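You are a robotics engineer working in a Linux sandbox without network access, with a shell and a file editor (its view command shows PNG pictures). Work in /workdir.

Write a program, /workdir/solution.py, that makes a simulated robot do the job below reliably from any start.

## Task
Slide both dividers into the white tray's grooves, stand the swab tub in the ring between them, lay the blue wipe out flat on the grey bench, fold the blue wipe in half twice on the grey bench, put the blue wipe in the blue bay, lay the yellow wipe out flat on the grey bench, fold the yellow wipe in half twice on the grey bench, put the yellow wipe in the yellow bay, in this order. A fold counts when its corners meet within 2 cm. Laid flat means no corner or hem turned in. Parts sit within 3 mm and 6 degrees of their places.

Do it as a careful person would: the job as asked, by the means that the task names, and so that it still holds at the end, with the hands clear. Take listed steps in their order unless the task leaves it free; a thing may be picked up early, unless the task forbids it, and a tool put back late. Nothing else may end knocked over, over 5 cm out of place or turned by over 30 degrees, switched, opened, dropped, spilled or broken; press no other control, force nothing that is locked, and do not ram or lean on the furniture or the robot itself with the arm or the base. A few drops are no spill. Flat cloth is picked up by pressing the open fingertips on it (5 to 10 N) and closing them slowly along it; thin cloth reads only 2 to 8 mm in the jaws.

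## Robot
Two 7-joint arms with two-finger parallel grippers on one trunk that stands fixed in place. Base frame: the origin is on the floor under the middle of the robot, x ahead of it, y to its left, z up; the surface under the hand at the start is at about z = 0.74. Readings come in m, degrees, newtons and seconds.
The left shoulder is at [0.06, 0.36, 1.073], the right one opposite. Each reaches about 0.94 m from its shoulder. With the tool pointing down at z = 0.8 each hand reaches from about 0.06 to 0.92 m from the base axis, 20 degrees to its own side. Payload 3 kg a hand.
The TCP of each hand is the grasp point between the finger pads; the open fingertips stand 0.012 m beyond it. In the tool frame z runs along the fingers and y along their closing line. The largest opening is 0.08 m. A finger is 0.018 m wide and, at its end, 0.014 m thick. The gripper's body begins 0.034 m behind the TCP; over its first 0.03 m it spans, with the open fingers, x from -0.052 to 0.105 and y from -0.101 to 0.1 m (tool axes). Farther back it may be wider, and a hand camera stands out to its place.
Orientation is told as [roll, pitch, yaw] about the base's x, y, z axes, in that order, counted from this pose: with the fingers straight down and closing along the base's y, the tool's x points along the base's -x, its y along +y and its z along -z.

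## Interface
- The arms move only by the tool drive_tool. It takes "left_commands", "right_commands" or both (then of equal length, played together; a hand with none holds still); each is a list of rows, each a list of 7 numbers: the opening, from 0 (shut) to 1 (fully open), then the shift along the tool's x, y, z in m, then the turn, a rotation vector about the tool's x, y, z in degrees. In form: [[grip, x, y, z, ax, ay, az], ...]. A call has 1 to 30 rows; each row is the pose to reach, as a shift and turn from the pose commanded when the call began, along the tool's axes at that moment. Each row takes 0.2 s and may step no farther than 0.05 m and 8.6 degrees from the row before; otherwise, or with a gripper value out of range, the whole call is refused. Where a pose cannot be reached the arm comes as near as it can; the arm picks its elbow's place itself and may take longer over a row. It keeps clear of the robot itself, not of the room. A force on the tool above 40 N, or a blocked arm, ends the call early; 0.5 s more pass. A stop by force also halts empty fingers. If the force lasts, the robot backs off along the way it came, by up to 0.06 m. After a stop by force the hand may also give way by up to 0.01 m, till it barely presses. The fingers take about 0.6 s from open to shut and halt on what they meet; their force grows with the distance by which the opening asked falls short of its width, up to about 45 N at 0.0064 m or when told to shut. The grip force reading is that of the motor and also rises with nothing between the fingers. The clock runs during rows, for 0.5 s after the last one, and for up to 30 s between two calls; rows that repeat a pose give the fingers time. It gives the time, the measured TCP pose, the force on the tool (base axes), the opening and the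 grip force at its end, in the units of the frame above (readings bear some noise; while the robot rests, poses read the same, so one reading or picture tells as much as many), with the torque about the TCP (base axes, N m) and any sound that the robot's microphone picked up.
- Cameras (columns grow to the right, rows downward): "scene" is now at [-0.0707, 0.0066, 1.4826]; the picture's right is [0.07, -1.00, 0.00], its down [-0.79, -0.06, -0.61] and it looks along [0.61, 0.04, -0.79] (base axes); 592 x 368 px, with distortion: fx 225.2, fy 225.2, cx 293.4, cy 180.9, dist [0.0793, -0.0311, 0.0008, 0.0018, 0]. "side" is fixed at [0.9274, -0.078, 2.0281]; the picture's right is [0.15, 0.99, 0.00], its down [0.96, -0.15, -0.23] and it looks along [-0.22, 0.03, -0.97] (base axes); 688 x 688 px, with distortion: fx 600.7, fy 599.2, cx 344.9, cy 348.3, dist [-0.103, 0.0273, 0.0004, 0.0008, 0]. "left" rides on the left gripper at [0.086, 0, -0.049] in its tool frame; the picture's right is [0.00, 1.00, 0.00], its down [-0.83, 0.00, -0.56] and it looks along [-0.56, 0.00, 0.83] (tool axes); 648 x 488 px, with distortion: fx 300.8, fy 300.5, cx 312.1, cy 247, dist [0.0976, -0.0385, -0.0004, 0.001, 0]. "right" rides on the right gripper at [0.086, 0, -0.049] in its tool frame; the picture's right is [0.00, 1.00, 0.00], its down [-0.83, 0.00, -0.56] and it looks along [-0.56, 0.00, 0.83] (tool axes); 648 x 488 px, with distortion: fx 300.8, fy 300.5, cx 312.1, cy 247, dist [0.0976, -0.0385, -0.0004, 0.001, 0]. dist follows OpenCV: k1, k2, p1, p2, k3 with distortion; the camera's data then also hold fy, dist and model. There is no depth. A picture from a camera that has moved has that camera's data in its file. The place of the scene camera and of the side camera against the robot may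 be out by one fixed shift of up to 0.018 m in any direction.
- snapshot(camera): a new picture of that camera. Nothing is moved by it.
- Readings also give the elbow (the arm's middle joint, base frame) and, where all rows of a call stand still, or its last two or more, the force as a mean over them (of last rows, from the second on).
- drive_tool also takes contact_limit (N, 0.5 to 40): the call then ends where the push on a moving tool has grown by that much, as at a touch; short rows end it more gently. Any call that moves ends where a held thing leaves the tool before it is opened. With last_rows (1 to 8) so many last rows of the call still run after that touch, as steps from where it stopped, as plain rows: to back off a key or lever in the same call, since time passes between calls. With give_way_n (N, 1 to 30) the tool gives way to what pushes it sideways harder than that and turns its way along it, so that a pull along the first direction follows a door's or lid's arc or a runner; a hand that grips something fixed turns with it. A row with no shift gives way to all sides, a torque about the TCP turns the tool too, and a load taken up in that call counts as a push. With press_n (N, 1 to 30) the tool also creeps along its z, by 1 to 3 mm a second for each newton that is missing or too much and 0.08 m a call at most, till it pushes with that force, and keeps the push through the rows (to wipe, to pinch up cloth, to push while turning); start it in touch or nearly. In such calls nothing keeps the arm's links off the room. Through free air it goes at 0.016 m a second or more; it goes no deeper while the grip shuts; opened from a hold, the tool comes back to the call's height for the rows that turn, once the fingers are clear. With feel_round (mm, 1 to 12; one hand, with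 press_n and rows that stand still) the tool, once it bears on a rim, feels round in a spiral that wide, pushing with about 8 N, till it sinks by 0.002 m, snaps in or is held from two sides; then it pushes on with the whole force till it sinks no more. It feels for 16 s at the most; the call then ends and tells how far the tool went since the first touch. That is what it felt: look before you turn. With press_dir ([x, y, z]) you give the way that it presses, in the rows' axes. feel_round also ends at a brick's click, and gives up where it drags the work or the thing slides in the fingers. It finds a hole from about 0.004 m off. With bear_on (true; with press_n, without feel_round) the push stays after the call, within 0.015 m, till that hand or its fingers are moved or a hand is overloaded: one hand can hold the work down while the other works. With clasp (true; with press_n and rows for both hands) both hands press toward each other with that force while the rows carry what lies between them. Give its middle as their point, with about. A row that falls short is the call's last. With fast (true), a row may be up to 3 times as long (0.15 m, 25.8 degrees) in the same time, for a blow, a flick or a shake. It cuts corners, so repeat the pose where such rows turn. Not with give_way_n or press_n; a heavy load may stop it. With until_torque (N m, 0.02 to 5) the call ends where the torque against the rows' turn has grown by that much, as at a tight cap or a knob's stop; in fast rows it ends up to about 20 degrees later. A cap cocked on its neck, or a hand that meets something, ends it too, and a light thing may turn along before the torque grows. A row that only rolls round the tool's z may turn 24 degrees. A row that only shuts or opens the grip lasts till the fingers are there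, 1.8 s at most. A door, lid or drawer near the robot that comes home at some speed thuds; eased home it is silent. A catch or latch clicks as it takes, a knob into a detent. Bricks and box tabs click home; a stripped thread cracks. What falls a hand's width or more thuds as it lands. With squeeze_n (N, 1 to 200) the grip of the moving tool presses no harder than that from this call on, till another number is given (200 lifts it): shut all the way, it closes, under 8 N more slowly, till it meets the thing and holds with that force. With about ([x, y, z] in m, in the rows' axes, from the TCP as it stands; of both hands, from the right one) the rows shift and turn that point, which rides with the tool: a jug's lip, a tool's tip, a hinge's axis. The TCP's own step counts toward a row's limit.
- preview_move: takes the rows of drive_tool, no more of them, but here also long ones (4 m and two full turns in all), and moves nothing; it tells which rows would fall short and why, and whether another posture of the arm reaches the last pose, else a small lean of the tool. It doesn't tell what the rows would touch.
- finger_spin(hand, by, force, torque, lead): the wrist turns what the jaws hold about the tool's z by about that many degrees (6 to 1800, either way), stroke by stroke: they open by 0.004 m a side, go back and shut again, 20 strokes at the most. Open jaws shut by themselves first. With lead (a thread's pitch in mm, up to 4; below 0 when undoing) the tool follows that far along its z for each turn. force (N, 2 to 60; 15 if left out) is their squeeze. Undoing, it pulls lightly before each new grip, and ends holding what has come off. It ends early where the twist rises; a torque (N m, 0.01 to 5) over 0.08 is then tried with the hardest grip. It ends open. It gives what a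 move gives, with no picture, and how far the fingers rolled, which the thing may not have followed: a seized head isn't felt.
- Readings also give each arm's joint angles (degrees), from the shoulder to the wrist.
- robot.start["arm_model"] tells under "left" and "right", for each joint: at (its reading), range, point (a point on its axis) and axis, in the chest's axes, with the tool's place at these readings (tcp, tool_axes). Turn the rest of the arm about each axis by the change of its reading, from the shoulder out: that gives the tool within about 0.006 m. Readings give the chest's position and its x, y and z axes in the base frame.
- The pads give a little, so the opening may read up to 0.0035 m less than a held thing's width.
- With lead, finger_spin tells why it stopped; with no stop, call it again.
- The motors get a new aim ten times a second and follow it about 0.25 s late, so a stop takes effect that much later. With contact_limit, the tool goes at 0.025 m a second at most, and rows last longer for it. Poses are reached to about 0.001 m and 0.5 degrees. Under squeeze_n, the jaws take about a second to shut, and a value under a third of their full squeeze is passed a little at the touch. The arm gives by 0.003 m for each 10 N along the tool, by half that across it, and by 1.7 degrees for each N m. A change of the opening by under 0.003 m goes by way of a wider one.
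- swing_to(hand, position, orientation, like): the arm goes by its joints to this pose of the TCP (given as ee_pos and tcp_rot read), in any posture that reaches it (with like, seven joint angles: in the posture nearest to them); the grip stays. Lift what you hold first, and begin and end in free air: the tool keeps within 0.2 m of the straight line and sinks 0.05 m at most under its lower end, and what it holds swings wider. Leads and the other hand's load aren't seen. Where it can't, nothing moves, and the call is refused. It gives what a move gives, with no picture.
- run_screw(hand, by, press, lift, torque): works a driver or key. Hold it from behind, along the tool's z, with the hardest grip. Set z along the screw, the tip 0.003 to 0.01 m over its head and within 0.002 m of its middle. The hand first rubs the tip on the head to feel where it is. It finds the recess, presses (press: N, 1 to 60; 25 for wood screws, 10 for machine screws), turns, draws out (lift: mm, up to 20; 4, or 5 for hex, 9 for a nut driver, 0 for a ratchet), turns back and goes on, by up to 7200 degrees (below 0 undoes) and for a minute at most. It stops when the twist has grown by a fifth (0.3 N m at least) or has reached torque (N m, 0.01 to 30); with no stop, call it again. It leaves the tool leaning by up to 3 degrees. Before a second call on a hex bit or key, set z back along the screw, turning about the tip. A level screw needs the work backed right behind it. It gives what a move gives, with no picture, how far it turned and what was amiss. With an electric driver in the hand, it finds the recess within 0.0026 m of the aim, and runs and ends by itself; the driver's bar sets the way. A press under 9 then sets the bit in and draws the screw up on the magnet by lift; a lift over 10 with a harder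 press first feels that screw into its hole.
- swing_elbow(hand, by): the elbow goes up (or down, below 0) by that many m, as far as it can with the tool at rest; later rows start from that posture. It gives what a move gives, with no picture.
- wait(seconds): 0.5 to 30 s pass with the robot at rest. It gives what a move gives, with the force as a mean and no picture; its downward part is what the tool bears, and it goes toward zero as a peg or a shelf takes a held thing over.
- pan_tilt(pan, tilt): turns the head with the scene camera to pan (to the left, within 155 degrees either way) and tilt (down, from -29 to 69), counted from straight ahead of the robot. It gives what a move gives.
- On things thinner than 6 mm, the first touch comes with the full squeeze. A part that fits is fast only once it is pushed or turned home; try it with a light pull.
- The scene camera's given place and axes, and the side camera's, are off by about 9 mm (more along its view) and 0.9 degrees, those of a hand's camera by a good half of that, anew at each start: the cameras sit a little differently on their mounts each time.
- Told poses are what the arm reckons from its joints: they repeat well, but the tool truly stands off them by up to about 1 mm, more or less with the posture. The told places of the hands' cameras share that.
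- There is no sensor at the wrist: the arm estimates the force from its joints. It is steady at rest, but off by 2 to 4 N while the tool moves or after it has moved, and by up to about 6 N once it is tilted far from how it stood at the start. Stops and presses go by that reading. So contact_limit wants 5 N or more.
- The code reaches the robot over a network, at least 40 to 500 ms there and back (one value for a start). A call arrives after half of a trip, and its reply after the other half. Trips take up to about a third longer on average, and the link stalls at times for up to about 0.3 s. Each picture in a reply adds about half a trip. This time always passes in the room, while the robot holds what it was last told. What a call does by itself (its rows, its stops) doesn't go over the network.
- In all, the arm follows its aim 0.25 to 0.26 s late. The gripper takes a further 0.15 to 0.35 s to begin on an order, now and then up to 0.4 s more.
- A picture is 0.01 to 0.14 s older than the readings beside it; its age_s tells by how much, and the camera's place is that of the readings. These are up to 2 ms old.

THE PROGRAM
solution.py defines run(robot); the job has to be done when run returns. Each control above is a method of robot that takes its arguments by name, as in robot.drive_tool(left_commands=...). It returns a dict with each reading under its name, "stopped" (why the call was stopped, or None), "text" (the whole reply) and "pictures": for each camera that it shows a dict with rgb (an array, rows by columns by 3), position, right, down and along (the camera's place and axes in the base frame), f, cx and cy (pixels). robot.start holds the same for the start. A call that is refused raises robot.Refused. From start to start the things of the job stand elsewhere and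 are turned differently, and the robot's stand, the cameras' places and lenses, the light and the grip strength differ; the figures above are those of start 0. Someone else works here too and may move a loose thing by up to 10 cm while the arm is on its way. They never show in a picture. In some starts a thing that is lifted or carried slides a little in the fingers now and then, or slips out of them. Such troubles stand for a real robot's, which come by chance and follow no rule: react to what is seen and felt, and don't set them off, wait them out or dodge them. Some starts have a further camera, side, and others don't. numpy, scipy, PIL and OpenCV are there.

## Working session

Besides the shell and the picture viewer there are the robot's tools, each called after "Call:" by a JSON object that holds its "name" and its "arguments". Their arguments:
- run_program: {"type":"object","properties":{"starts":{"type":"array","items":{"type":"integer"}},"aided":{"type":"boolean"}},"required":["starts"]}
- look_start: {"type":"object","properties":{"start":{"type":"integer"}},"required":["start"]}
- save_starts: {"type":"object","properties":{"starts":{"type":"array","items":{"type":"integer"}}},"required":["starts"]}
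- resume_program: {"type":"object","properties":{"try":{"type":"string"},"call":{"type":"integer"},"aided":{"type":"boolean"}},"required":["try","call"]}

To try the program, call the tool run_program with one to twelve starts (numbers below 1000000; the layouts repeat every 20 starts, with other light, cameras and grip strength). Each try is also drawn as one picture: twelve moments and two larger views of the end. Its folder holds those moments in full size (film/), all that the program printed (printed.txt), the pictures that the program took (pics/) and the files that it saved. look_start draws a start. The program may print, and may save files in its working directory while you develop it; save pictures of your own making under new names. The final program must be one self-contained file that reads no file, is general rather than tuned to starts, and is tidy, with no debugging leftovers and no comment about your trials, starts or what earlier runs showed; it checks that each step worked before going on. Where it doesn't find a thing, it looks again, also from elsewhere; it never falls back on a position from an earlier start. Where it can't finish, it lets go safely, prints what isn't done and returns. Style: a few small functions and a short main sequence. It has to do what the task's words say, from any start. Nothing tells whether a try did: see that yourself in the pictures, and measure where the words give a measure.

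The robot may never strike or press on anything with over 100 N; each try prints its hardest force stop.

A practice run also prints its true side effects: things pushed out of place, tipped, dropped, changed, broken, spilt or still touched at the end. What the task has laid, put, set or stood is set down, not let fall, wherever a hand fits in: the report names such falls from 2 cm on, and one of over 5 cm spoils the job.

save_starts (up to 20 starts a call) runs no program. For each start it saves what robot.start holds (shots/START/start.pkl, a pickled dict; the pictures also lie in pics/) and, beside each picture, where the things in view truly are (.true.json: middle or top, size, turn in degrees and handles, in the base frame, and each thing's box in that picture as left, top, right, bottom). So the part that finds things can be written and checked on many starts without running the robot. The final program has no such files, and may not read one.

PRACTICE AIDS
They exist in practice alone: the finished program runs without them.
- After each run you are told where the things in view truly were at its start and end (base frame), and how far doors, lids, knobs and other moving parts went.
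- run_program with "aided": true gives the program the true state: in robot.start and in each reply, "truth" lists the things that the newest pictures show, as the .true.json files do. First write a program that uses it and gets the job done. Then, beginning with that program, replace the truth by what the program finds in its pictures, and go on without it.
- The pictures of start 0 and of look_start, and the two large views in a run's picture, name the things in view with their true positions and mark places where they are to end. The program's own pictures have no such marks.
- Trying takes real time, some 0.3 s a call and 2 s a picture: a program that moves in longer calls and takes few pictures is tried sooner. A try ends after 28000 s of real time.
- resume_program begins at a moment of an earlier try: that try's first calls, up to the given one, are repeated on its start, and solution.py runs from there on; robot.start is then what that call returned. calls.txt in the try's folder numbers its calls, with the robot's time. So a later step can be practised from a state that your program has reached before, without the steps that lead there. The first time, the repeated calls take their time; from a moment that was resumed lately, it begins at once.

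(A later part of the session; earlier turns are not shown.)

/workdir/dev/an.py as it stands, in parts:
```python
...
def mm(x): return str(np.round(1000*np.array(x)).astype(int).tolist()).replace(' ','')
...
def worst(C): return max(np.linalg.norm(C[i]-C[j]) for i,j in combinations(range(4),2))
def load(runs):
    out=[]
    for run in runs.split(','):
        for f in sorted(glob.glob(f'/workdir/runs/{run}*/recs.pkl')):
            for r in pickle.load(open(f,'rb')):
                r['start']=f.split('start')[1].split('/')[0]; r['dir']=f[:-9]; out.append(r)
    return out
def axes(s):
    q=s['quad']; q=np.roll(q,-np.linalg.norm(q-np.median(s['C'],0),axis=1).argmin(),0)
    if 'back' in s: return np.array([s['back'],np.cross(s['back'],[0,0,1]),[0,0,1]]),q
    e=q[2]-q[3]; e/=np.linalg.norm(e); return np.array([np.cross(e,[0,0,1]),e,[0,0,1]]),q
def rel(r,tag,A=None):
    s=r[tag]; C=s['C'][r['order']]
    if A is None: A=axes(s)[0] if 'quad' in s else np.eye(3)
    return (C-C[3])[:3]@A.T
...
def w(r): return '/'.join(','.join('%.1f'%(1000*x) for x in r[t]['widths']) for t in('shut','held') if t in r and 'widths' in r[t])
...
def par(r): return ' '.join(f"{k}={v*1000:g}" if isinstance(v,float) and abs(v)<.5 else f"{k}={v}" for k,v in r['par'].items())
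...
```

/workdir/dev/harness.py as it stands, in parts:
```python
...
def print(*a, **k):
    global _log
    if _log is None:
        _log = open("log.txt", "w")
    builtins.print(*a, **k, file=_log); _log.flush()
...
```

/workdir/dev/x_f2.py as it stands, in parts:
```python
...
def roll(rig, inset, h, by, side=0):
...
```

```bash
cd /workdir; cat src/c_see.py src/d_cloth.py
```

```text
# ---------------------------------------------------------------- seeing a wipe

WIPE = 0.245        # side of a wipe
EDGE = 0.225        # of the bench, toward the robot
CELL = 0.001        # grain of the map of the bench


class Shape:
    """The silhouette of a wipe on the bench, around a place, as far as the views show it outside the tray."""

    def __init__(self, views, colour, around, tray=None, z=BENCH + 0.003, reach=0.26):
        self.origin = at_height(np.asarray(around) - reach, z)
        cells = self.points(np.moveaxis(np.indices([int(2 * reach / CELL)] * 2)[::-1], 0, -1))
        cover, self.seen = np.ones(cells.shape[:2], np.float32), np.zeros(cells.shape[:2], bool)
        for view in views:
            pixels = np.float32(view.pixels(cells))
            free = ((pixels > 2) & (pixels < np.array(view.rgb.shape[1::-1]) * [1, 0.65] - 3)).all(2)
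            coloured = cv2.remap(view.cover(colour), pixels, None, cv2.INTER_LINEAR)
            cover[free] = np.minimum(cover, coloured)[free]
            self.seen |= free
        if tray is not None:
            self.seen &= ~in_tray(tray, cells) & (cells[..., 0] > EDGE)
        _, labels, stats, _ = cv2.connectedComponentsWithStats(np.uint8(cover * self.seen > 0.5))
        sizes = np.r_[0, stats[1:, cv2.CC_STAT_AREA]]
        if sizes.max() < 1500:
            raise Failed(f"the {colour} wipe is not where it was")
        rim = outline(labels == sizes.argmax())
        self.mask = cv2.fillPoly(np.zeros(labels.shape, np.uint8), [np.int32(rim)], 1)
        self.share = self.mask.sum() * (CELL / WIPE) ** 2
        self.middle = self.points(np.argwhere(self.mask).mean(0)[::-1])
        rim = gaussian_filter1d(rim[::-1], 1.2, axis=0, mode="wrap")
        run = np.r_[0, np.cumsum(gap(rim, np.roll(rim, -1, 0)))]
        rim = np.transpose([np.interp(np.arange(run[-1]), run, np.r_[c, c[0]]) for c in rim.T])
        inner = cv2.erode(np.uint8(self.seen), np.ones((7, 7)), borderValue=0)
        self.real = inner[tuple(np.int32(rim.round()).T[::-1])] > 0
        self.rim = self.points(rim)

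    def points(self, cells):
        return self.origin + CELL * np.insert(np.asarray(cells, float), 2, 0, axis=-1)

    def inside(self, near, depth=0.04):
        """The place nearest to a point that lies so deep within the silhouette, or as deep as any."""
        deep = CELL * cv2.distanceTransform(self.mask, cv2.DIST_L2, 5)
        places = self.points(np.argwhere(deep >= min(depth, deep.max()))[:, ::-1])
        return places[gap(places, near).argmin()]

    def quad(self):
        """The corners, anticlockwise, of the four straight sides that fit the outline best."""
        rim = self.rim[self.real, :2]
        turn = cv2.minAreaRect(np.float32(rim))[2]
        outward = np.array([way(turn + 90 * k)[:2] for k in range(4)])
        reach = rim @ outward.T
        nearest = (reach - np.percentile(reach, 95, axis=0)).argmax(1)
        lines = []
        for k in range(4):
            side = rim[nearest == k] if (nearest == k).sum() > 5 else rim
            u, v, x, y = cv2.fitLine(np.float32(side / CELL), cv2.DIST_HUBER, 0, 0.01, 0.001)[:, 0]
            lines.append([v, -u, (u * y - v * x) * CELL])
        meets = np.cross(lines, np.roll(lines, -1, 0))
        return np.c_[meets[:, :2] / (meets[:, 2:] + 1e-9), np.full(4, BENCH)]

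    def polygon(self):
        """The corners, anticlockwise, between which the outline runs nearly straight, and its turn at each."""
        corners = np.insert(cv2.approxPolyDP(np.float32(self.rim[:, :2]), 0.005, True)[:, 0], 2, BENCH, axis=1)
        while True:
            headings = heading((np.roll(corners, -1, 0) - corners).T)
            turns = wrap(headings - np.roll(headings, 1))
            if np.abs(turns).min() > 16:
                return corners, turns
            corners = np.delete(corners, np.abs(turns).argmin(), 0)

    def hems(self):
        """Pairs of holds, two hands apart, inside the straight stretches of the outline; the likeliest hem first."""
        corners, turns = self.polygon()
        sides = np.roll(corners, -1, 0) - corners
        lengths, headings = np.linalg.norm(sides, axis=1), heading(sides.T)
        square = np.exp(-((turns - 92) / 15) ** 2)
        square *= np.minimum(np.minimum(lengths, np.roll(lengths, 1)) / 0.05, 1)
        scores = np.where(lengths < 1.06 * WIPE, lengths, 0.08) ** 2 * (0.15 + np.maximum(square, np.roll(square, -1)))
        scores *= 1 - 0.15 * np.sin(np.radians(headings))
        pairs = []
        for k in np.argsort(-scores):
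            span = max(lengths[k] - 0.036, 0.1)
            first = 0.018 if square[k] > np.roll(square, -1)[k] else lengths[k] - 0.018 - span
            holds = placed(frame(corners[k], headings[k]), box((first, first + span), (0.026,), (0,)))
            pairs.append(np.array([self.inside(hold, 0.015) for hold in holds]))
        return [pair for pair in pairs if gap(*pair) > 0.084]

    def lack(self):
        """The heading of the side on which the outline falls shortest of the whole square that fits it best."""
        rim, fits = self.rim[::3], []
        for turn in range(360):
            axes = np.array([way(turn), way(turn + 90)])
            across = rim @ axes.T
            middle = across.min(0) + WIPE / 2
            depth = WIPE / 2 - np.abs(across - middle).max(1)
            fits.append((np.abs(np.minimum(depth - 0.002, 0.01)).sum(), turn, middle @ axes))
        _, turn, middle = min(fits)
        side = box((1,), np.linspace(-1, 1, 13), (0,)) * WIPE / 2
        return max(turn + np.arange(0, 360, 90), key=lambda out: gap(placed(frame(middle, out), side)[:, None], rim).min(1).sum())


# ---------------------------------------------------------------- handling a wipe

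TOUCH = BENCH + FINGERTIP + 0.002       # height of the TCP with the fingertips on a wipe
WORK = np.array([0.40, 0.01, BENCH])    # where both arms work freely side by side
NEAREST = 0.046                         # half the least gap between the two TCPs
GIVE = 0.0003                           # of an arm along its tool, for each newton


def raised(poses, height):
    """The poses with the fingertips that high over a wipe."""
    return {hand: shifted(pose, (TOUCH + height - pose[2, 3]) * UP) for hand, pose in poses.items()}


def abreast(middle, half, facing, height=0.0, lean=0.0, toe=(90, 90)):
    """Both hands back to back, each half from the middle and turned in by its toe."""
    pair = frame(at_height(middle, TOUCH + height), facing)
    return {hand: pair @ tool([0, SIDE[hand] * half, 0], -SIDE[hand] * turn, -lean) for hand, turn in zip(HANDS, toe)}


def carry(rig, *stations, step=0.025):
    """Follows the stations, and goes on where a jolt or a slip stops the move."""
    for _ in range(4):
        start = {hand: rig.pose(hand) for hand in stations[0]}
        if not rig.follow(*stations, step=step):
            return
        hand = next(iter(start))
        places = np.array([station[hand][:3, 3] for station in (start, *stations)])
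        off = np.linalg.norm(places - rig.place(hand), axis=1)
        stations = stations[np.argmin(off[:-1] + off[1:] - np.linalg.norm(np.diff(places, axis=0), axis=1)):]
    raise Failed("an arm is blocked")


def approach(rig, poses, opening, height=0.055):
    """Brings the hands over the poses, keeping low where they come near the trunk."""
    rig.opening.update(dict.fromkeys(poses, opening))
    over = raised(poses, height)
    halfway = {}
    for hand, pose in over.items():
        start, end = coordinates(hand, rig.pose(hand)), coordinates(hand, pose)
        middle = (start + end) / 2
        halfway[hand] = tool(middle[:3] - abs(start[2] - end[2]) / 4 * UP, *middle[3:])
    rig.follow(halfway, over)
    return all(gap(rig.place(hand), pose[:3, 3]) < 0.008 for hand, pose in over.items())


def press(rig, poses, force, under=0.0015):
    """Sets the fingertips down with about that force, told by how far the arms give."""
    rig.follow(raised(poses, 0.018))
    aim = raised(poses, -under)
    if rig.follow(aim, step=0.005):
        aim = {hand: rig.pose(hand) for hand in poses}
    bear_down(rig, {hand: force - (rig.place(hand)[2] - aim[hand][2, 3]) / GIVE for hand in poses})


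def bear_down(rig, forces):
    rig.follow({hand: shifted(rig.pose(hand), -GIVE * force * UP) for hand, force in forces.items()})


def lift_off(rig, hands, height=0.05):
    carry(rig, raised({hand: rig.pose(hand) for hand in hands}, height))


def survey(rig, colour, place=WORK, hand="left", distance=0.41):
    """Looks down on the wipe with one hand's camera, the other hand aside."""
    other = HANDS[hand == "left"]
    if gap(rig.place(other), ASIDE[other][:3, 3]) > 0.02:
        approach(rig, {other: ASIDE[other]}, OPEN, ASIDE[other][2, 3] - TOUCH)
    elsewhere = [(0.62, 0.25), (0.45, 0.05), (0.72, 0.05), (0.5, 0.4)]
    for attempt in range(7):
        pose = overlook(hand, at_height(place, BENCH), distance if place[0] < 0.55 else 0.32)
        approach(rig, {hand: pose}, OPEN, pose[2, 3] - TOUCH)
        try:
            shape = Shape([rig.look(hand)], colour, at_height(place, BENCH), rig.tray)
        except Failed:
            if not elsewhere:
                raise
            place = elsewhere.pop(0)
            continue
        if shape.real.all() or gap(shape.middle, place) < 0.02:
            break
        place = shape.middle
    mark("survey", shape)  # DEV
    return shape


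def sides_of(quad):
    return gap(quad, np.roll(quad, -1, 0))


def is_even(shape, folds, slack=0.0):
    """Whether the outline is that of a wipe which lies flat, or is folded corner on corner so many times."""
    quad = shape.quad()
    sizes = np.sort(sides_of(quad)) / WIPE * np.repeat([(1, 1), (2, 1), (2, 2)][folds], 2)
    strays = max(abs(cv2.pointPolygonTest(np.float32(quad[:, :2]), tuple(point[:2]), True)) for point in shape.rim[::3])
    blunt = gap(quad[:, None], shape.rim).min(1).max()
    if shape.share > 0.85 or folds: mark("    even?", folds, round(shape.share, 3), mm(sides_of(quad)), mm(strays), mm(blunt))  # DEV
    return (sizes.min() > (0.963, 0.93, 0.86)[folds] - slack and sizes.max() < 1.06 + slack and shape.share * 2 ** folds > 0.93
            and strays < 0.008 + slack / 20 and blunt < (0.011 if folds else 0.008) + slack / 12)


def midlines(quad):
    """The two lines that join the middles of opposite sides: across from right to left, and along from near to far."""
    middles = (quad + np.roll(quad, -1, 0)) / 2
    across, along = sorted((middles[::2], middles[1::2]), key=lambda line: abs(unit(line[0] - line[1])[0]))
    return across[across[:, 1].argsort()], along[along[:, 0].argsort()]


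def drag(rig, grab, yaw, opening, *path):
    """Presses the left fingertips on the wipe and slides it along a path of places, each with a turn."""
    poses = {"left": tool(grab, yaw)}
    approach(rig, poses, opening, 0.07)
    press(rig, poses, 5)
    z = rig.place("left")[2]
    carry(rig, *({"left": tool(at_height(goal, z), yaw + turn)} for goal, turn in path), step=0.02)
    lift_off(rig, poses, 0.07)


def slide(rig, grab, turn):
    """Turns the wipe as a whole and brings it to the work place."""
    yaw = (heading(grab - SHOULDER["left"]) + heading(WORK - SHOULDER["left"]) - turn) / 2
    drag(rig, grab, yaw, OPEN, (WORK, turn))
    mark("slide", round(turn), round(gap(grab, WORK), 2))  # DEV


def fetch(rig, shape):
    """Slides the wipe to the work place, first toward the robot and so clear of the other wipe."""
    grab = shape.inside(shape.middle + 0.3 * way(-120), 0.018)
    yaw = heading(grab + WORK - 2 * SHOULDER["left"])
    drag(rig, grab, yaw, 0.015, ((0.46, max(grab[1], 0.03)), 0), (WORK - [0.06, 0.08, 0], 0))
    mark("fetch")  # DEV


def swing(shape, grab, turn):
    """The path on which a drag turns the wipe about its middle at the work place."""
    return [(placed(frame(WORK, part), grab - shape.middle), part) for part in np.linspace(0, turn, 4)[1:]]


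def scrape(rig, shape, outward):
    """Slides one side of the wipe over the bench's edge and back, which hangs and scrapes its folds out."""
    depth, opening = (0.04, 0.05) if shape.share > 0.6 else (0.025, 0.02)
    grab, turn = shape.inside(shape.middle - 0.06 * way(outward), depth), wrap(180 - outward)
    path = swing(shape, grab, turn)
    y = path[-1][0][1]
    drag(rig, grab, -55 - turn / 2, opening, *path, ((EDGE + 0.04, y), turn), ((WORK[0] + 0.06, y), turn))
    mark("scrape", round(outward))  # DEV


def pinch(rig, poses, force, under=0.0015, step=0.0032):
    """Presses the open fingertips on the wipe and shuts them along it."""
    press(rig, poses, force, under)
    for _ in range(4):
        if not rig.gather(poses, step):
            break
        bear_down(rig, dict.fromkeys(poses, force))
    rig.grip(poses, 0.0)


def let_go(rig, hands, opening):
    """Opens the fingers along the wipe, which smooths out the pinch."""
    rig.grip(hands, opening, 2)
    if rig.state["stopped"]:
        rig.grip(hands, opening)


def take_up(rig, poses, opening, least):
    """Pinches the wipe and lifts it a little; lets go again unless each hold reads at least so thick."""
    if not approach(rig, poses, opening):
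        mark("unreached")  # DEV
        return False
    pinch(rig, poses, 8)
    rec("shut", widths=np.array(list(map(rig.width, poses))))  # DEV
    if min(map(rig.width, poses)) > least:
        carry(rig, raised(poses, 0.04), step=0.012)
        if min(map(rig.width, poses)) > least:
            return True
        carry(rig, raised(poses, 0), step=0.012)
    mark("missed", np.array(list(map(rig.width, poses))))  # DEV
    let_go(rig, poses, opening)
    lift_off(rig, poses)
    return False


def tilted(pose, toward, angle):
    """The pose with the fingers swung by an angle toward a level direction."""
    return nudged(pose, np.r_[0, 0, 0, np.radians(angle) * np.cross(toward, UP) @ pose[:3, :3]])


def trail(rig, poses, back, *path, step=0.018):
    """Leads the hands along a path: how far back from the poses, how high, and how far the fingers swing back."""
    carry(rig, *(raised({hand: shifted(tilted(pose, back, tilt), behind * back) for hand, pose in poses.items()}, height)
                 for behind, height, tilt in path), step=step)


def spread(rig, shape, holds):
    """Lifts the wipe by two holds, so that its folds fall open, and trails it down again."""
    begin("two"); rec("pre", shape, holds=holds)  # DEV
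    middle, half, facing = holds.mean(0), max(gap(*holds) / 2, NEAREST), heading(holds[1] - holds[0]) + 90
    turn = wrap(4 - facing, 180)
    if abs(turn) > 11 or gap(middle, WORK) > 0.06:
        goal = WORK - 0.04 * way(facing + turn)
        drag(rig, middle, wrap(facing + 55 + turn / 2, 180) - 55 - turn / 2, 0.07, *swing(shape, middle, turn)[:2], (goal, turn))
        middle, facing = goal, facing + turn
    lean = 9 * (half < 0.08)
    if take_up(rig, abreast(middle, half, wrap(facing, 180), lean=lean), 0.032, 0.001):
        poses = abreast(WORK - [0.08, 0, 0], half, 0, lean=lean)
        trail(rig, poses, way(0), (0.11, 0.12, 0), (0.21, 0.25, 0), step=0.025)
        trail(rig, poses, way(0), (0.21, 0.21, 0), (0.135, 0.13, 0), (0.06, 0.055, 0), (0, 0.006, 0), step=0.022)
        let_go(rig, poses, 0.04)
        lift_off(rig, poses, 0.06)
    carry(rig, abreast(WORK, half + 0.05, 0, 0.07, lean))
    mark("two", RECS[-1].get("shut", {}).get("widths", ""))  # DEV


def lay_flat(rig, colour, place):
    """Brings the wipe to the work place and opens it there, square to the robot; gives its shape."""
    shape = survey(rig, colour, place)
    before, stalls, skew = shape.share, 0, -0.002
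    for attempt in range(45):
        if gap(shape.middle, WORK) > 0.15:
            fetch(rig, shape)
            before = 0
        elif is_even(shape, 0, 0.004 * min(stalls, 5)):
            (right, left), (near, far) = midlines(shape.quad())
            turn, before = 94 - heading(left - right), 0
            if (far - near) @ unit(left - right) < skew:
                skew, turn = (far - near) @ unit(left - right) - 0.002, turn - 90 * np.sign(turn)
            elif abs(turn) < 11 and gap(shape.middle, WORK) < 0.035:
                return shape
            slide(rig, shape.middle, turn)
        elif 1 - shape.share < 0.9 * (1 - before):
            scrape(rig, shape, shape.lack())
            before = shape.share
        elif shape.share > 0.8 and stalls % 5 < 4 or not shape.hems():
            scrape(rig, shape, 90 + wrap(shape.lack(), 90))
            before, stalls = shape.share, stalls + 1
        else:
            hems = shape.hems()
            spread(rig, shape, hems[(0, 0, 1, 0, 2)[stalls % 5] % len(hems)])
            before, stalls = min(shape.share, 0.55), stalls + 1
        shape = survey(rig, colour)
    raise Failed(f"the {colour} wipe would not lie flat")
```

```bash
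cd /workdir; cat dev/harness.py dev/x_all.py dev/x_p3.py; cat dev/an.py dev/t15.py dev/fl.py dev/ed.py
```

```text
# ================= development harness =================
from itertools import combinations
import builtins, time, pickle, traceback
_log = None
def print(*a, **k):
    global _log
    if _log is None:
        _log = open("log.txt", "w")
    builtins.print(*a, **k, file=_log); _log.flush()
np.set_printoptions(precision=4, suppress=True, linewidth=200)
VIEWS = []
T0 = time.time()
class Spy:
    def __init__(self, robot):
        self._r = robot; self.start = robot.start; self.Refused = robot.Refused; self.n = 0; self.truth = robot.start.get("truth"); self.last = robot.start
        self.elbow = [0, 0]
    def __getattr__(self, name):
        f = getattr(self._r, name)
        def call(**kw):
            if time.time() - T0 > V.get("limit", 1800) and name == "snapshot" and kw["camera"] == "left": raise Failed("out of time")
            r = f(**kw); self.n += 1
            if r.get("truth") is not None and name == "snapshot": self.truth = r["truth"]
            if name == "snapshot":
                p = dict(r["pictures"][kw["camera"]]); p.pop("rgb")
                VIEWS.append(dict(n=self.n, cam=kw["camera"], pic=p, truth=r.get("truth"), fix=RIG.fix.get(kw["camera"]) if RIG else None, state={k: v for k, v in self.last.items() if k[:5] in ("left_", "right")}))
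                print(f"[{self.n}] snap {kw['camera']} #{len(VIEWS)-1}")
            elif "clock" in r and "left_ee_pos" in r:
                self.last = r
                self.elbow = [max(self.elbow[0], r["left_elbow"][1]), min(self.elbow[1], r["right_elbow"][1])]
                hs = [h for h in HANDS if h + "_commands" in kw or kw.get("hand") == h]
                o = {k: v for k, v in kw.items() if "commands" not in k}
                extra = [l for l in r["text"].split("\n") if not l.startswith(("left_", "right_", "clock", "chest", "head", "left joints", "right joints", "stops so far", "hardest press"))]
                print(f"[{self.n}] t{r['clock']} {name if name != 'drive_tool' else ''}{o or ''}", *[f"{h[0]}:{r[h+'_ee_pos']}{r[h+'_tcp_rot']} F{r[h+'_force']} w{r[h+'_gripper_width']} ey{r[h+'_elbow'][1]:.2f} j{[int(j) for j in r[h+'_joint angles']]}".replace(", ", ",") for h in hs], *[" !! " + e[:150] for e in extra])
            else:
                print(f"[{self.n}] {name}", r["text"][:300])
            return r
        return call
RIG = None
def true(name, rig=None):
    if RIG.robot.truth is None: return []
    RIG.robot.snapshot(camera="side")
    return [t for t in RIG.robot.truth if t["name"] == name]
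def note(*a):
    print(*a); builtins.print(*a)
def run(robot):
    global RIG
    t = time.time()
    spy = Spy(robot)
    RIG = Rig(spy)
    try:
        experiment(RIG)
    except Exception:
        print(traceback.format_exc()); note(traceback.format_exc()[-150:])
    pickle.dump(VIEWS, open("views.pkl", "wb"))
    note("real", round(time.time() - t), "elbows", spy.elbow)

LAYOUTS = np.array([[0.5614, 0.2642, 0.9982], [0.5837, 0.2151, 0.989], [0.4935, 0.2104, 1.0358], [0.5667, 0.2768, 1.0218], [0.5899, 0.2548, 1.057], [0.4728, 0.2177, 1.0291], [0.6048, 0.2848, 1.0611], [0.5467, 0.231, 1.0385], [0.6288, 0.2162, 1.0805], [0.6068, 0.3269, 1.0164], [0.5048, 0.2366, 1.064], [0.5453, 0.2087, 1.0472], [0.5826, 0.2271, 1.0307], [0.6056, 0.2264, 1.017], [0.4628, 0.2471, 1.0186], [0.4563, 0.256, 1.0283], [0.515, 0.2658, 1.0849], [0.5355, 0.2281, 0.9809], [0.5842, 0.266, 1.003], [0.5577, 0.2604, 1.0648]])
def layout(rig):
    return int(np.argmin(np.linalg.norm(LAYOUTS - rig.robot.start["left_ee_pos"], axis=1)))
def corners_of(colour, tag=""):
    t = true(colour + " wipe")
    if not t: return None, None
    t = t[0]
    C = np.array(t["own_corners"])
    note(tag, "d01,12,23,30,02,13", [int(round(1000 * np.linalg.norm(C[i] - C[j]))) for i, j in ((0, 1), (1, 2), (2, 3), (3, 0), (0, 2), (1, 3))], t["lies_open"], t["top_z"])
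    print(t)
    return C, np.array(t["centre"])

V = dict(colour="blue")
EVENTS = open("events.txt", "w") if False else None
def ev(*a):
    global EVENTS
    if EVENTS is None: EVENTS = open("events.txt", "w")
    s = " ".join(str(np.round(1000 * x, 1).tolist()).replace(" ", "") if isinstance(x, np.ndarray) else str(x) for x in a)
    print("EV", s); builtins.print(s, file=EVENTS); EVENTS.flush()
def mm(x):
    return str(np.round(1000 * np.array(x)).astype(int).tolist()).replace(" ", "")
def cloth():
    t = [t for t in (RIG.robot.truth or []) if t["name"] == V["colour"] + " wipe"]
    return t[0] if t else None
def stack(t, turn=0):
    C = np.array(t["own_corners"])[V.get("order", [0, 1, 2, 3])]
    R = placed(frame([0, 0, 0], -turn), C - C[3])[:3]
    return f"d{mm(R[:, 0])} e{mm(R[:, 1])} z{mm(R[:, 2])} top {t['top_z']} WORST {mm(max(np.linalg.norm(C[i] - C[j]) for i, j in combinations(range(4), 2)))}"
def mark(tag, *a):
    rig = RIG
    if tag == "survey":
        t = cloth(); s = [f"  see#{len(VIEWS)-1} t{rig.state['clock']:.0f} share {a[0].share:.2f}"]
        if t:
            C = np.array(t["own_corners"]); s += ["true", t["lies_open"], mm([np.linalg.norm(C[i] - C[j]) for i, j in ((0, 1), (1, 2), (2, 3), (3, 0), (0, 2), (1, 3))]), t["top_z"]]
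        return ev(*s)
    if tag == "bay":
        t = true(V["colour"] + " wipe")
        if not t: return ev(tag, *a)
        C = np.array(t[0]["own_corners"])
        return ev("BAY", *a[1:], stack(t[0], a[0]))
    if tag in ("pre", "held", "folded"):
        t = true(V["colour"] + " wipe")
        if not t: return ev(" ", tag)
        C = np.array(t[0]["own_corners"])
        if tag == "pre":
            n, mid, d, e = a[0], a[1], way(a[2]), way(a[2] + 90)
            V["n"] = n
            far = [i for i in range(4) if (C[i] - mid) @ d > 0]
            if len(far) != 2: V["pairs"] = []; return ev("odd")
            V["pairs"] = [(i, [j for j in ((i + 1) % 4, (i - 1) % 4) if j not in far][0]) for i in far]
            V["pairs"].sort(key=(lambda p: p[0] not in V.get("top", ())) if n == 2 else (lambda p: -C[p[0]] @ e))
            if n == 1: V["top"] = far
            else: (ot, ob), (it, ib) = V["pairs"]; V["order"] = [ot, it, ib, ob]
            V["line"] = [f"F{n} pre", mm([((C[i] + C[j] - 2 * mid) @ d, (C[i] - C[j]) @ e) for i, j in V["pairs"]])]
        elif tag == "held":
            if V["n"] == 2: ev("   held", *a, stack(t[0]))
        elif V["n"] == 2: ev(*V["line"], stack(t[0]))
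        elif V["pairs"]: ev(*V["line"], "fold", mm([(C[i] - C[j])[:2] for i, j in V["pairs"]]), "WORST", mm(max(np.linalg.norm(C[i] - C[j]) for i, j in V["pairs"])))
        return
    ev(tag, *a)

def both_calibrated(rig, parts=False):
    find_tray(rig)
    if parts:
        insert_dividers(rig); stand_tub(rig)
    ready_left(rig)

RECS = []
def begin(kind, **par):
    RECS.append(dict(kind=kind, par=par, t=RIG.state["clock"], colour=V["colour"], cycle=V.get("cycle")))
    return par
def rec(tag, shape=None, look=(), **kw):
    if not RECS: return
    for hand in look:
        if V.get("pics", 1): RIG.look(hand)
    if shape is None:
        t = true(V["colour"] + " wipe"); t = t[0] if t else None
    else:
        t = cloth(); kw.update(quad=shape.quad(), rim=np.float32(shape.rim[:, :2]), share=shape.share)
    if t: kw.update(C=np.array(t["own_corners"]), top=t["top_z"], open=t["lies_open"])
    RECS[-1][tag] = dict(kw, n=RIG.robot.n, poses={h: RIG.pose(h) for h in HANDS})
    RECS[-1]["order"] = V.get("order"); RECS[-1]["pairs"] = V.get("pairs")
    pickle.dump(RECS, open("recs.pkl", "wb"))
    return kw.get("C")
def worst(C):
    return max(np.linalg.norm(C[i] - C[j]) for i, j in combinations(range(4), 2))
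def pair_up(C, mid, facing, n):
    if C is None: return
    d, e = way(facing), way(facing + 90)
    far = [i for i in range(4) if (C[i] - mid) @ d > 0]
    if len(far) != 2 or (far[0] - far[1]) % 2 == 0: V["pairs"] = None; return
    V["pairs"] = [(i, [j for j in ((i + 1) % 4, (i - 1) % 4) if j not in far][0]) for i in far]
    V["pairs"].sort(key=(lambda p: p[0] not in V.get("top", ())) if n == 2 else (lambda p: -C[p[0]] @ e))
    if n == 1: V["top"] = far
    else: (ot, ob), (it, ib) = V["pairs"]; V["order"] = [ot, it, ib, ob]
RNG = None
def pick(*a):
    global RNG
    if RNG is None: RNG = np.random.default_rng(int(sum(np.asarray(p["rgb"]).sum() for p in RIG.robot.start.get("pictures", {}).values())) + 1)
    return a[RNG.integers(len(a))]

def experiment(rig):
    V["limit"] = 2000
    both_calibrated(rig, True)
    stow_wipe(rig, "blue")
    stow_wipe(rig, "yellow")
    note("done at", rig.state["clock"])
    while time.time() - T0 < 1700:
        take_back(rig, "yellow")
        stow_wipe(rig, "yellow")

def experiment(rig):
    V["limit"] = 1250
    both_calibrated(rig)
    for V["cycle"], colour in enumerate(("blue", "yellow")):
        V["colour"] = colour; ev("CYCLE")
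        shape = fold_twice(rig, colour, lay_flat(rig, colour, np.array(true(colour + " wipe")[0]["centre"])))
        if is_even(shape, 2, 0.35) and time.time() - T0 < 1150:
            begin("hop")
            if take_corner(rig, shape):
                set_down(rig, frame(WORK + [0, 0.035, 0], CORNER))
            rec("post", survey(rig, colour, WORK + [0.05, -0.02, 0], "right", 0.28), back=way(CORNER))
        if colour == "blue":
            shape = survey(rig, colour)
            drag(rig, shape.middle, -20, 0.05, ((0.42, 0.25), 0), ((0.5, 0.48), 0))
import pickle,sys,glob,numpy as np
from itertools import combinations
def mm(x): return str(np.round(1000*np.array(x)).astype(int).tolist()).replace(' ','')
def way(a): return np.array([np.cos(np.radians(a)),np.sin(np.radians(a)),0])
def worst(C): return max(np.linalg.norm(C[i]-C[j]) for i,j in combinations(range(4),2))
def load(runs):
    out=[]
    for run in runs.split(','):
        for f in sorted(glob.glob(f'/workdir/runs/{run}*/recs.pkl')):
            for r in pickle.load(open(f,'rb')):
                r['start']=f.split('start')[1].split('/')[0]; r['dir']=f[:-9]; out.append(r)
    return out
def axes(s):
    q=s['quad']; q=np.roll(q,-np.linalg.norm(q-np.median(s['C'],0),axis=1).argmin(),0)
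    if 'back' in s: return np.array([s['back'],np.cross(s['back'],[0,0,1]),[0,0,1]]),q
    e=q[2]-q[3]; e/=np.linalg.norm(e); return np.array([np.cross(e,[0,0,1]),e,[0,0,1]]),q
def rel(r,tag,A=None):
    s=r[tag]; C=s['C'][r['order']]
    if A is None: A=axes(s)[0] if 'quad' in s else np.eye(3)
    return (C-C[3])[:3]@A.T
def stack(r,tag,A=None):
    if tag not in r or 'C' not in r[tag] or not r['order']: return '-'
    R=rel(r,tag,A); s=r[tag]
    t=f"d{mm(R[:,0])} e{mm(R[:,1])} z{mm(R[:,2])} W{mm(worst(s['C']))}"
    if tag=='post':
        t+=f" top{mm(s['top']-.74)}"
        if 'quad' in s: q=axes(s)[1]; t+=" "+mm(np.linalg.norm(q-np.roll(q,-1,0),axis=1))
    return t
def w(r): return '/'.join(','.join('%.1f'%(1000*x) for x in r[t]['widths']) for t in('shut','held') if t in r and 'widths' in r[t])
def pre(r):
    s=r['pre'];C=s['C']; d,e=way(s['facing']),way(s['facing']+90)
    return mm([((C[i]+C[j]-2*s['mid'])@d,(C[i]-C[j])@e) for i,j in r['pairs']]) if r['pairs'] else '?'
def prs(r,t):
    return mm([(r[t]['C'][i]-r[t]['C'][j])[:2] for i,j in r['pairs']])+' W'+mm(max(np.linalg.norm(r[t]['C'][i]-r[t]['C'][j]) for i,j in r['pairs'])) if t in r and r['pairs'] else '-'
def par(r): return ' '.join(f"{k}={v*1000:g}" if isinstance(v,float) and abs(v)<.5 else f"{k}={v}" for k,v in r['par'].items())
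if __name__=='__main__':
    R=load(sys.argv[1])
    for kind in sys.argv[2:]:
        print('==',kind)
        for r in sorted([r for r in R if r['kind']==kind and 'pre' in r],key=lambda r:[str(v) for v in r['par'].values()]):
            h=f"{r['start']}.{r['cycle']} {par(r)} w{w(r)}"
            if kind=='F1': print(h,'pre',pre(r),*(['open',prs(r,'open')] if 'open' in r else []),'->',prs(r,'post'),'top'+mm(r['post']['top']-.74) if 'post' in r else '')
            elif kind[:2]=='F2': print(h,'pre',pre(r),*[t+mm(-rel(r,t)[:,2]) for t in ('hang','held') if t in r and r['order'] and 'C' in r[t]],'->',stack(r,'post'))
            else: print(h,stack(r,'pre'),'->',stack(r,'post'))
from an import *
for r in load(sys.argv[1]):
    if r['kind']=='F2' and 'hang' in r and r['order'] and 'post' in r:
        s=r['pre']; d=way(s['facing']); o=r['order']
        sign=np.array([1,1,-1,-1])
        L0=((s['C'][o]-s['mid'])@d)*sign; L1=((r['shut']['C'][o]-s['mid'])@d)*sign
        H=r['hang']['poses']['left'][2,3]-0.012-r['hang']['C'][o][:,2]
        print(r['start'],r['colour'][0],w(r),'pre',mm(L0),'gath',mm(L0-L1),'shut',mm(L1),'hang',mm(H),'W',mm(worst(r['post']['C'])))
import sys,glob,re
for f in sorted(glob.glob(f'/workdir/runs/{sys.argv[1]}*/events.txt')):
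    o=[]
    for l in open(f):
        w=l.split()
        if 'see#' in l:
            s=str(int(round(100*float(w[3]))))
            if len(w)>6:
                d=sorted(eval(w[6]))
                if d[-1]<70: s+=f'({d[-1]})'
                elif d[1]<45 and 0.45<float(w[3])<0.58 and d[2]>200 and o and o[-1][0] in '91': s+=f'<{d[1]}>'
            o.append(s)
        elif w[0]=='even?': continue
        elif w[0]=='CYCLE': o.append('\n   ')
        else: o.append({'scrape':'c','slide':'l','fetch':'f','shake':'S','missed':'m','two':'T'}.get(w[0],'['+w[0]+']'))
    print(f.split('start')[1].split('/')[0],re.sub(r' ([clSfT]) ',r'\1',' '.join(o)))
A, B, C, D, E, F = [f'/workdir/src/{n}.py' for n in 'a_core b_parts c_see d_cloth e_fold f_main'.split()]
def sub(path, old, new, count=1):
    s = open(path).read(); assert old in s, (path, old); open(path, 'w').write(s.replace(old, new) if count == 0 else s.replace(old, new, count))
def between(path, a, b, new):
    s = open(path).read(); i = s.index(a); j = s.index(b, i) if b else len(s); open(path, 'w').write(s[:i] + new + s[j:])
```

```bash
cd /workdir/dev; ls ../runs | cut -c1-3 | uniq | tail -14 | tr '\n' ' '; cat > t17.py <<'E'
from an import *
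import cv2
R=load(sys.argv[1])
def feat(s):
    q=axes(s)[1]; sides=np.linalg.norm(q-np.roll(q,-1,0),axis=1)
    d=[cv2.pointPolygonTest(np.float32(q[:,:2]),tuple(map(float,p)),True) for p in s['rim'][::2]]
    blunt=np.linalg.norm(q[0,:2]-s['rim'],axis=1).min()
    return f"{mm(sides)} out{mm(-min(d))} in{mm(max(d))} bl{mm(blunt)} a{s['share']*400:.0f}"
rows=[]
for k,r in enumerate(R):
    if r['kind']=='F2' and 'post' in r and r['order'] and 'C' in r['post']:
        seq=[]
        for n in R[k+1:]:
            if n['dir']!=r['dir'] or n['kind'] not in('hop','bay'): break
            if 'post' in n and 'C' in n['post']: seq.append(n['kind'][0]+mm(worst(n['post']['C'])))
        h=mm(-rel(r,'hang')[:,2]) if 'hang' in r and 'C' in r['hang'] else ''
        rows.append((r['post']['share'],f"{r['dir'][14:17]}:{r['start']}.{r['cycle']} w{w(r)} h{h} {feat(r['post'])} W{mm(worst(r['post']['C']))} {' '.join(seq)}"))
for a,b in sorted(rows): print(b)
E
python3 t17.py 047,048,049,050,051
```

```text
039 040 041 042 043 044 045 046 047 048 049 050 051 052 049:157.0 w5.7,3.8 h[-5,9,8] [126,106,125,131] out5 in5 bl8 a100 W16 h7 b20
049:162.1 w5.1,5.1 h[-1,3,1] [124,121,123,123] out1 in2 bl3 a102 W7 h9 b9
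047:125.2 w7.3,3.3 h[-15,6,-5] [124,116,125,129] out2 in5 bl7 a103 W21 h25 h22
049:162.2 w9.9,3.9 h[11,4,18] [125,121,125,123] out3 in4 bl5 a103 W32 h30 h25 b22
049:126.1 w4.4,3.7 h[5,5,5] [125,123,126,121] out1 in3 bl2 a104 W5 h11 b12
047:153.1 w4.4,4.6 h[-5,-1,5] [126,122,125,123] out1 in3 bl5 a104 W10 h10 b25
049:156.1 w4.6,3.8 h[4,5,6] [128,123,123,122] out1 in2 bl1 a104 W7 h9 b12
049:140.0 w4.4,3.4 h[2,8,3] [127,120,126,125] out1 in4 bl3 a104 W8 h12 b13
047:124.2 w6.8,3.2 h[-9,8,5] [124,118,124,135] out1 in6 bl8 a104 W23 h30 h36
050:172.0 w4.1,3.8 h[4,17,3] [127,118,122,134] out1 in8 bl11 a104 W16 h9 h12 h13 h16 h17 h10 h14 h18
050:171.1 w4.6,3.8 h[-12,6,6] [128,122,122,127] out2 in6 bl5 a104 W15 h10
047:123.2 w6.8,4.0 h[13,10,22] [123,126,125,124] out3 in3 bl2 a105 W44 h39 b40
049:135.1 w4.3,3.6 h[5,2,10] [124,124,126,124] out1 in2 bl3 a105 W9 h12 b12
049:154.1 w4.6,3.8 h[-1,7,7] [126,125,126,122] out1 in2 bl4 a105 W7 h10 b11
049:158.1 w4.1,3.6 h[5,7,5] [126,124,125,124] out1 in2 bl3 a105 W5 h32 h33 h40 b35
049:162.0 w7.1,3.9 h[11,14,16] [127,123,124,126] out2 in5 bl6 a105 W21 h17 b16
049:159.0 w4.5,3.4 h[6,21,20] [121,126,126,131] out2 in9 bl11 a105 W25 h18 b16
047:124.1 w4.8,4.0 h[6,6,8] [125,124,125,126] out1 in1 bl2 a106 W11 h11 b8
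047:125.1 w4.0,3.6 h[7,10,8] [126,124,124,126] out1 in2 bl2 a106 W8 h9 b27
047:127.2 w3.5,3.5 h[6,-1,16] [125,122,125,129] out3 in6 bl4 a106 W26 h20 b17
049:158.0 w5.5,3.8 h[-13,6,5] [124,124,124,129] out1 in3 bl4 a106 W14 h8 b15
050:174.0 w3.8,3.4 h[15,17,18] [126,125,123,130] out1 in5 bl5 a106 W20 h16 h19 h24 h26 h30 h26
047:131.0 w8.0,3.6 h[-13,6,3] [128,125,123,128] out2 in6 bl9 a106 W22 h20 b21
049:156.0 w4.8,4.2 h[-12,3,3] [126,125,125,128] out2 in5 bl8 a106 W14 h7 b9
049:125.1 w4.3,4.6 h[15,19,19] [125,124,124,130] out1 in3 bl5 a107 W20 h13 b15
047:134.0 w4.4,4.6 h[12,15,16] [126,126,124,127] out1 in5 bl7 a107 W18 h13 b16
047:124.2 w7.6,4.0 h[14,9,18] [129,125,123,126] out4 in4 bl5 a107 W27 h25 h22
049:157.1 w4.6,4.6 h[17,20,22] [128,126,123,125] out2 in3 bl6 a107 W22 h14 b12
049:124.1 w4.8,4.0 h[5,8,7] [125,124,126,128] out1 in2 bl4 a107 W12 h11 b9
047:153.0 w6.2,3.2 h[12,15,17] [129,122,125,128] out2 in5 bl5 a107 W23 h13 b14
047:131.1 w4.0,3.6 h[14,20,21] [129,126,124,126] out1 in6 bl7 a107 W20 h17 b15
049:154.2 w5.3,4.9 h[13,16,17] [128,127,120,129] out3 in5 bl7 a107 W24 h17 b11
050:173.0 w3.6,3.5 h[2,8,15] [125,123,124,135] out2 in8 bl10 a107 W17 h19 h17 h16 h17 h15 h16 h16 h16 h16 h17 h16 h15 h16
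047:124.0 w4.4,4.0 h[-6,12,6] [127,125,123,132] out2 in10 bl13 a107 W22 h14 b13
050:163.0 w3.8,4.1 h[1,17,0] [125,124,121,135] out2 in4 bl5 a107 W19 h20 h17 h16 h16 h16 h17 h14 h15 h15 h14 h16 h15 h15
049:124.0 w4.4,4.4 h[12,7,19] [126,125,124,130] out2 in5 bl7 a107 W24 h19 b21
049:135.0 w4.3,3.6 h[14,16,19] [129,124,125,127] out3 in5 bl7 a108 W21 h14 b14
047:123.1 w5.4,3.6 h[13,16,18] [129,124,123,130] out2 in5 bl8 a108 W21 h18 b15
047:128.1 w5.0,5.0 h[10,11,16] [125,125,126,131] out2 in6 bl8 a108 W20 h11 b13
050:169.0 w3.4,3.7 h[4,8,17] [125,124,124,133] out1 in5 bl7 a108 W19 h14 h15 h16 h18 h17 h24 h21 h20 h47 h30
050:168.0 w4.3,4.3 h[1,15,2] [127,121,124,136] out2 in7 bl9 a108 W20 h14 h13 h14 h14 h13 h14 h13 h14 h13 h13 h15
047:125.0 w7.3,3.7 h[12,14,19] [126,123,124,133] out1 in4 bl6 a108 W21 h13 b15
050:164.1 w4.6,3.8 h[0,3,14] [128,122,124,134] out1 in9 bl12 a108 W16 h19 h21 h19 h21 h21 h19 h17 h16 h17 h17 h20
050:171.0 w3.8,3.8 h[6,5,22] [125,116,127,141] out2 in5 bl6 a108 W21 h22 h19 h20 h23 h25 h25 h27
047:127.0 w4.3,4.3 h[13,17,19] [126,125,126,129] out1 in2 bl3 a108 W20 h17 b18
050:170.3 w4.8,3.7 h[15,19,20] [136,125,122,127] out2 in11 bl13 a108 W23 h7 h6 h6 h6 h6 h8 h6 h7 h7 h9 h7
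047:153.2 w3.7,3.7 h[2,-4,14] [129,123,124,132] out2 in7 bl9 a108 W20 h21 b12
047:134.1 w3.9,3.7 h[-3,0,15] [132,123,122,135] out2 in13 bl19 a109 W29 h15 b16
047:123.0 w10.1,4.0 h[-2,14,4] [128,125,124,131] out1 in7 bl8 a109 W17 h12 b19
049:159.0 w9.0,3.4 h[-2,17,1] [127,122,124,142] out1 in13 bl16 a109 W28 h32 h48 h53
049:154.0 w4.2,3.8 h[12,16,18] [128,124,126,130] out1 in2 bl3 a109 W18 h12 b11
049:129.1 w3.8,3.4 h[1,2,17] [126,122,128,136] out1 in8 bl9 a109 W19 h18 h17 h17
049:129.0 w4.6,4.2 h[11,12,15] [125,126,127,131] out2 in6 bl7 a109 W20 h13 b14
047:127.1 w4.3,3.5 h[4,2,21] [125,123,126,138] out1 in11 bl12 a109 W23 h23 b32
049:140.0 w3.4,4.3 h[-2,24,2] [128,118,123,149] out2 in16 bl21 a109 W32 h29 h31 h33
049:126.0 w9.9,4.1 h[3,4,14] [127,125,126,136] out2 in13 bl16 a109 W27 h23 b19
049:125.0 w3.9,3.6 h[14,18,20] [132,126,125,128] out1 in6 bl8 a110 W21 h12 b18
050:166.0 w4.0,4.2 h[4,5,18] [128,123,125,136] out2 in10 bl13 a110 W20 h19 h22 h19 h19 h19 h19 h18 h20 h23 h19 h19 h26 h26
047:135.0 w4.0,3.6 h[9,7,15] [137,126,124,125] out1 in5 bl8 a110 W22 h13 b24
047:126.0 w6.5,3.7 h[14,17,17] [134,126,125,127] out2 in11 bl13 a110 W26 h25 b17
047:124.2 w4.0,3.6 h[12,16,19] [134,120,123,137] out3 in7 bl11 a110 W45 h41 h31
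047:128.0 w3.6,3.6 h[0,16,0] [128,122,126,141] out2 in15 bl19 a110 W28 h21 b17
050:165.0 w3.7,3.7 h[0,4,15] [139,124,124,132] out2 in9 bl11 a112 W24 h17 h14 h13 h13 h13 h15 h12 h27 h27 h26
050:167.0 w8.0,8.0 h[14,26,3] [123,130,125,139] out2 in8 bl10 a112 W33 h23 h18 h21 h16 h21 h20 h23 h22 h23 h21 h26
047:126.1 w3.7,3.7 h[5,6,27] [129,122,125,150] out4 in20 bl25 a113 W35 h31 h64
047:126.0 w4.4,3.7 h[11,25,4] [140,124,122,137] out3 in13 bl20 a113 W34 h122 h134
047:131.1 w0.0,0.0 h [124,246,124,241] out1 in3 bl2 a203 W245 
```

```bash
cd /workdir; ls -lt dev/x_*.py | awk '{print $8,$9}' | tr '\n' ' '; echo; cd dev; python3 - <<'E'
from an import *
import collections
for run in range(20,53):
    try: R=load('%03d'%run)
    except Exception as e: continue
    g=collections.defaultdict(list)
    for r in R:
        if r['kind'][:2]=='F2' and 'post' in r and 'C' in r['post']:
            g[r['kind']+' '+par(r)].append(int(1000*worst(r['post']['C'])))
    if g:
        print(run,'; '.join(f"{k}:{sorted(v)}".replace(', ',',') for k,v in g.items())[:900])
E
```

```text
03:22 dev/x_p3.py 02:52 dev/x_p2.py 02:21 dev/x_hop.py 01:37 dev/x_all.py 01:06 dev/x_h1.py 23:46 dev/x_b6.py 23:45 dev/x_fix.py 23:42 dev/x_t.py 23:06 dev/x_trial.py 23:06 dev/x_r.py 23:04 dev/x_b5.py 22:35 dev/x_b4.py 22:19 dev/x_b3.py 22:12 dev/x_b2.py 20:46 dev/x_b1.py 19:13 dev/x_cyc.py 19:05 dev/x_scr.py 18:37 dev/x_one.py 18:28 dev/x_tr.py 17:44 dev/x_f2.py 16:29 dev/x_drag.py 15:49 dev/x_slide.py 15:27 dev/x_mid.py 15:27 dev/x_common.py 15:20 dev/x_sd.py 15:16 dev/x_air.py 15:09 dev/x_cl8.py 15:04 dev/x_cl7.py 14:58 dev/x_cl6.py 14:53 dev/x_cl5.py 14:49 dev/x_cl4.py 14:41 dev/x_cl3.py 14:31 dev/x_cl2.py 14:26 dev/x_cl1.py 14:21 dev/x_parts.py 
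33 F2 op=55 smooth=1 iron=5 lead=4:[51]; F2 op=55 smooth=1 iron=5 lead=1:[27]; F2 op=55 smooth=0 iron=5 lead=1:[37]; F2 op=55 smooth=0 iron=5 lead=4:[86]; F2c depth=16 iron=0:[152,160]; F2 op=70 smooth=0 iron=0 lead=4:[33]; F2 op=70 smooth=1 iron=0 lead=1:[19,33]; F2 op=70 smooth=1 iron=5 lead=1:[19]
34 F2 op=66 force=6 end=16:[18,18,19]; F2 op=74 force=6 end=30:[9,26]; F2 op=74 force=6 end=16:[17,18,39]; F2 op=66 force=6 end=30:[22,24]; F2 op=66 force=10 end=16:[18,22]; F2 op=66 force=10 end=30:[17,18]; F2 op=74 force=10 end=30:[18]
35 F2 op=66 tilt=60 lead=0 drag=0:[32]
36 F2 op=66 tilt=60 lead=0 drag=0:[34]
37 F2 op=66 tilt=45 squeeze=16:[13,14,16,20,21,22,22,25,87,89]; F2 op=66 tilt=60 squeeze=200:[19,23,29]; F2 op=66 tilt=45 squeeze=200:[11,12,13]; F2 op=66 tilt=60 squeeze=16:[17,18,36]
38 F2 op=66 tilt=50 squeeze=200:[23]
39 F2 op=69 tilt=50 end=10:[45]
42 F2 op=68 turn=-90 end=up:[8,27,27,27,41]; F2 op=68 turn=90 end=up:[9,17,21,33]; F2 op=64 turn=-90 end=up:[20,26,33,51]; F2 op=64 turn=-90 end=tilt:[17,20]; F2 op=68 turn=90 end=tilt:[19,30]; F2 op=68 turn=-90 end=tilt:[22,33,35]; F2 op=64 turn=90 end=up:[16,20]; F2 op=64 turn=90 end=tilt:[13,38]
45 F2 op=64 off=-2:[19,20]; F2 op=64 off=0:[6,13,19,21,23,24,25]; F2 op=67 off=0:[9,10,10,14,21,28,33,38,52]; F2 op=67 off=-2:[10,10,18,20]
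47 F2 op=64 off=0:[7,10,10,17,19,19,20,25,27,28,35,45]; F2 op=67 off=0:[18,19,20,21,22,23,23,26,245]; F2 op=67 off=1.5:[20,21,22,22,25,33,44]
49 F2 :[5,5,7,7,7,8,9,11,13,14,15,17,19,19,19,20,20,20,21,23,23,24,26,27,31,32]
50 F2 end=tilt:[15,15,15,17,18,19,19,19,20,20,23,24,32]
52 F2 end=iron op=60:[13,19]; F2 end=iron op=43:[13,14,16,20,49,71,80]; F2 end=iron op=37:[19,63,72]; F2 end=tilt op=60:[8,15,21,34]; F2 end=tilt op=43:[64,88,90]; F2 end=tilt op=37:[12]
```

```bash
cd /workdir/dev; python3 - <<'E'
from an import *
for r in load('051,052'):
    if r['kind']=='F1' and 'pre' in r:
        C=r['pre']['C']; q=r['pre']['quad']
        print(r['start'],r['colour'][0],mm([np.linalg.norm(C[i]-C[j]) for i,j in ((0,1),(1,2),(2,3),(3,0),(0,2),(1,3))]),mm(r['pre']['top']-.74),end=' | ')
E
```

```text
175 b [241,242,245,237,346,336] 11 | 175 y [242,245,247,243,348,343] 8 | 176 b [244,245,244,246,349,343] 5 | 176 y [242,244,248,241,346,344] 9 | 177 b [244,241,245,238,344,340] 10 | 177 y [241,242,247,240,347,339] 9 | 178 b [235,243,246,245,345,340] 8 | 178 y [241,242,246,241,344,342] 9 | 179 b [242,242,245,239,344,341] 9 | 179 y [242,244,247,243,348,342] 10 | 180 b [242,238,243,243,348,336] 9 | 180 y [244,240,245,244,349,339] 8 | 181 b [244,244,242,243,350,338] 6 | 181 y [242,243,246,243,347,342] 9 | 182 b [244,244,244,244,350,340] 7 | 182 y [242,244,247,244,347,344] 8 | 183 b [244,243,242,242,350,337] 7 | 183 y [243,244,246,241,348,341] 11 | 186 b [245,242,244,243,347,342] 9 | 186 y [241,244,246,242,347,341] 11 | 188 b [244,243,247,241,350,340] 6 | 188 y [244,244,246,240,347,342] 10 | 192 b [242,244,242,240,348,336] 10 | 192 y [242,243,246,244,346,344] 9 | 175 b [245,243,242,243,346,342] 10 | 175 y [242,244,246,244,347,343] 9 | 176 b [244,244,244,244,349,342] 7 | 176 y [243,243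,248,242,345,345] 7 | 177 b [245,244,245,244,348,344] 7 | 177 y [241,244,248,237,348,339] 9 | 178 b [237,242,242,241,345,335] 9 | 178 y [241,243,247,241,344,344] 10 | 181 b [242,245,241,243,349,338] 9 | 181 y [242,243,246,242,347,342] 6 | 182 b [244,243,244,245,348,342] 9 | 182 y [241,245,246,243,346,344] 9 | 183 b [244,245,245,237,350,336] 8 | 183 y [243,245,248,244,349,344] 12 | 184 b [245,244,242,242,346,342] 8 | 184 y [241,244,247,243,346,343] 11 | 186 b [244,239,240,244,344,340] 11 | 186 y [240,244,246,242,345,343] 8 | 188 b [246,241,244,244,349,341] 10 | 188 y [241,243,247,239,343,343] 10 | 192 b [242,245,245,240,347,341] 6 | 192 y [242,244,247,244,347,344] 9 | 193 b [245,244,240,244,349,339] 6 | 193 y [242,245,247,241,346,343] 10 | 
```

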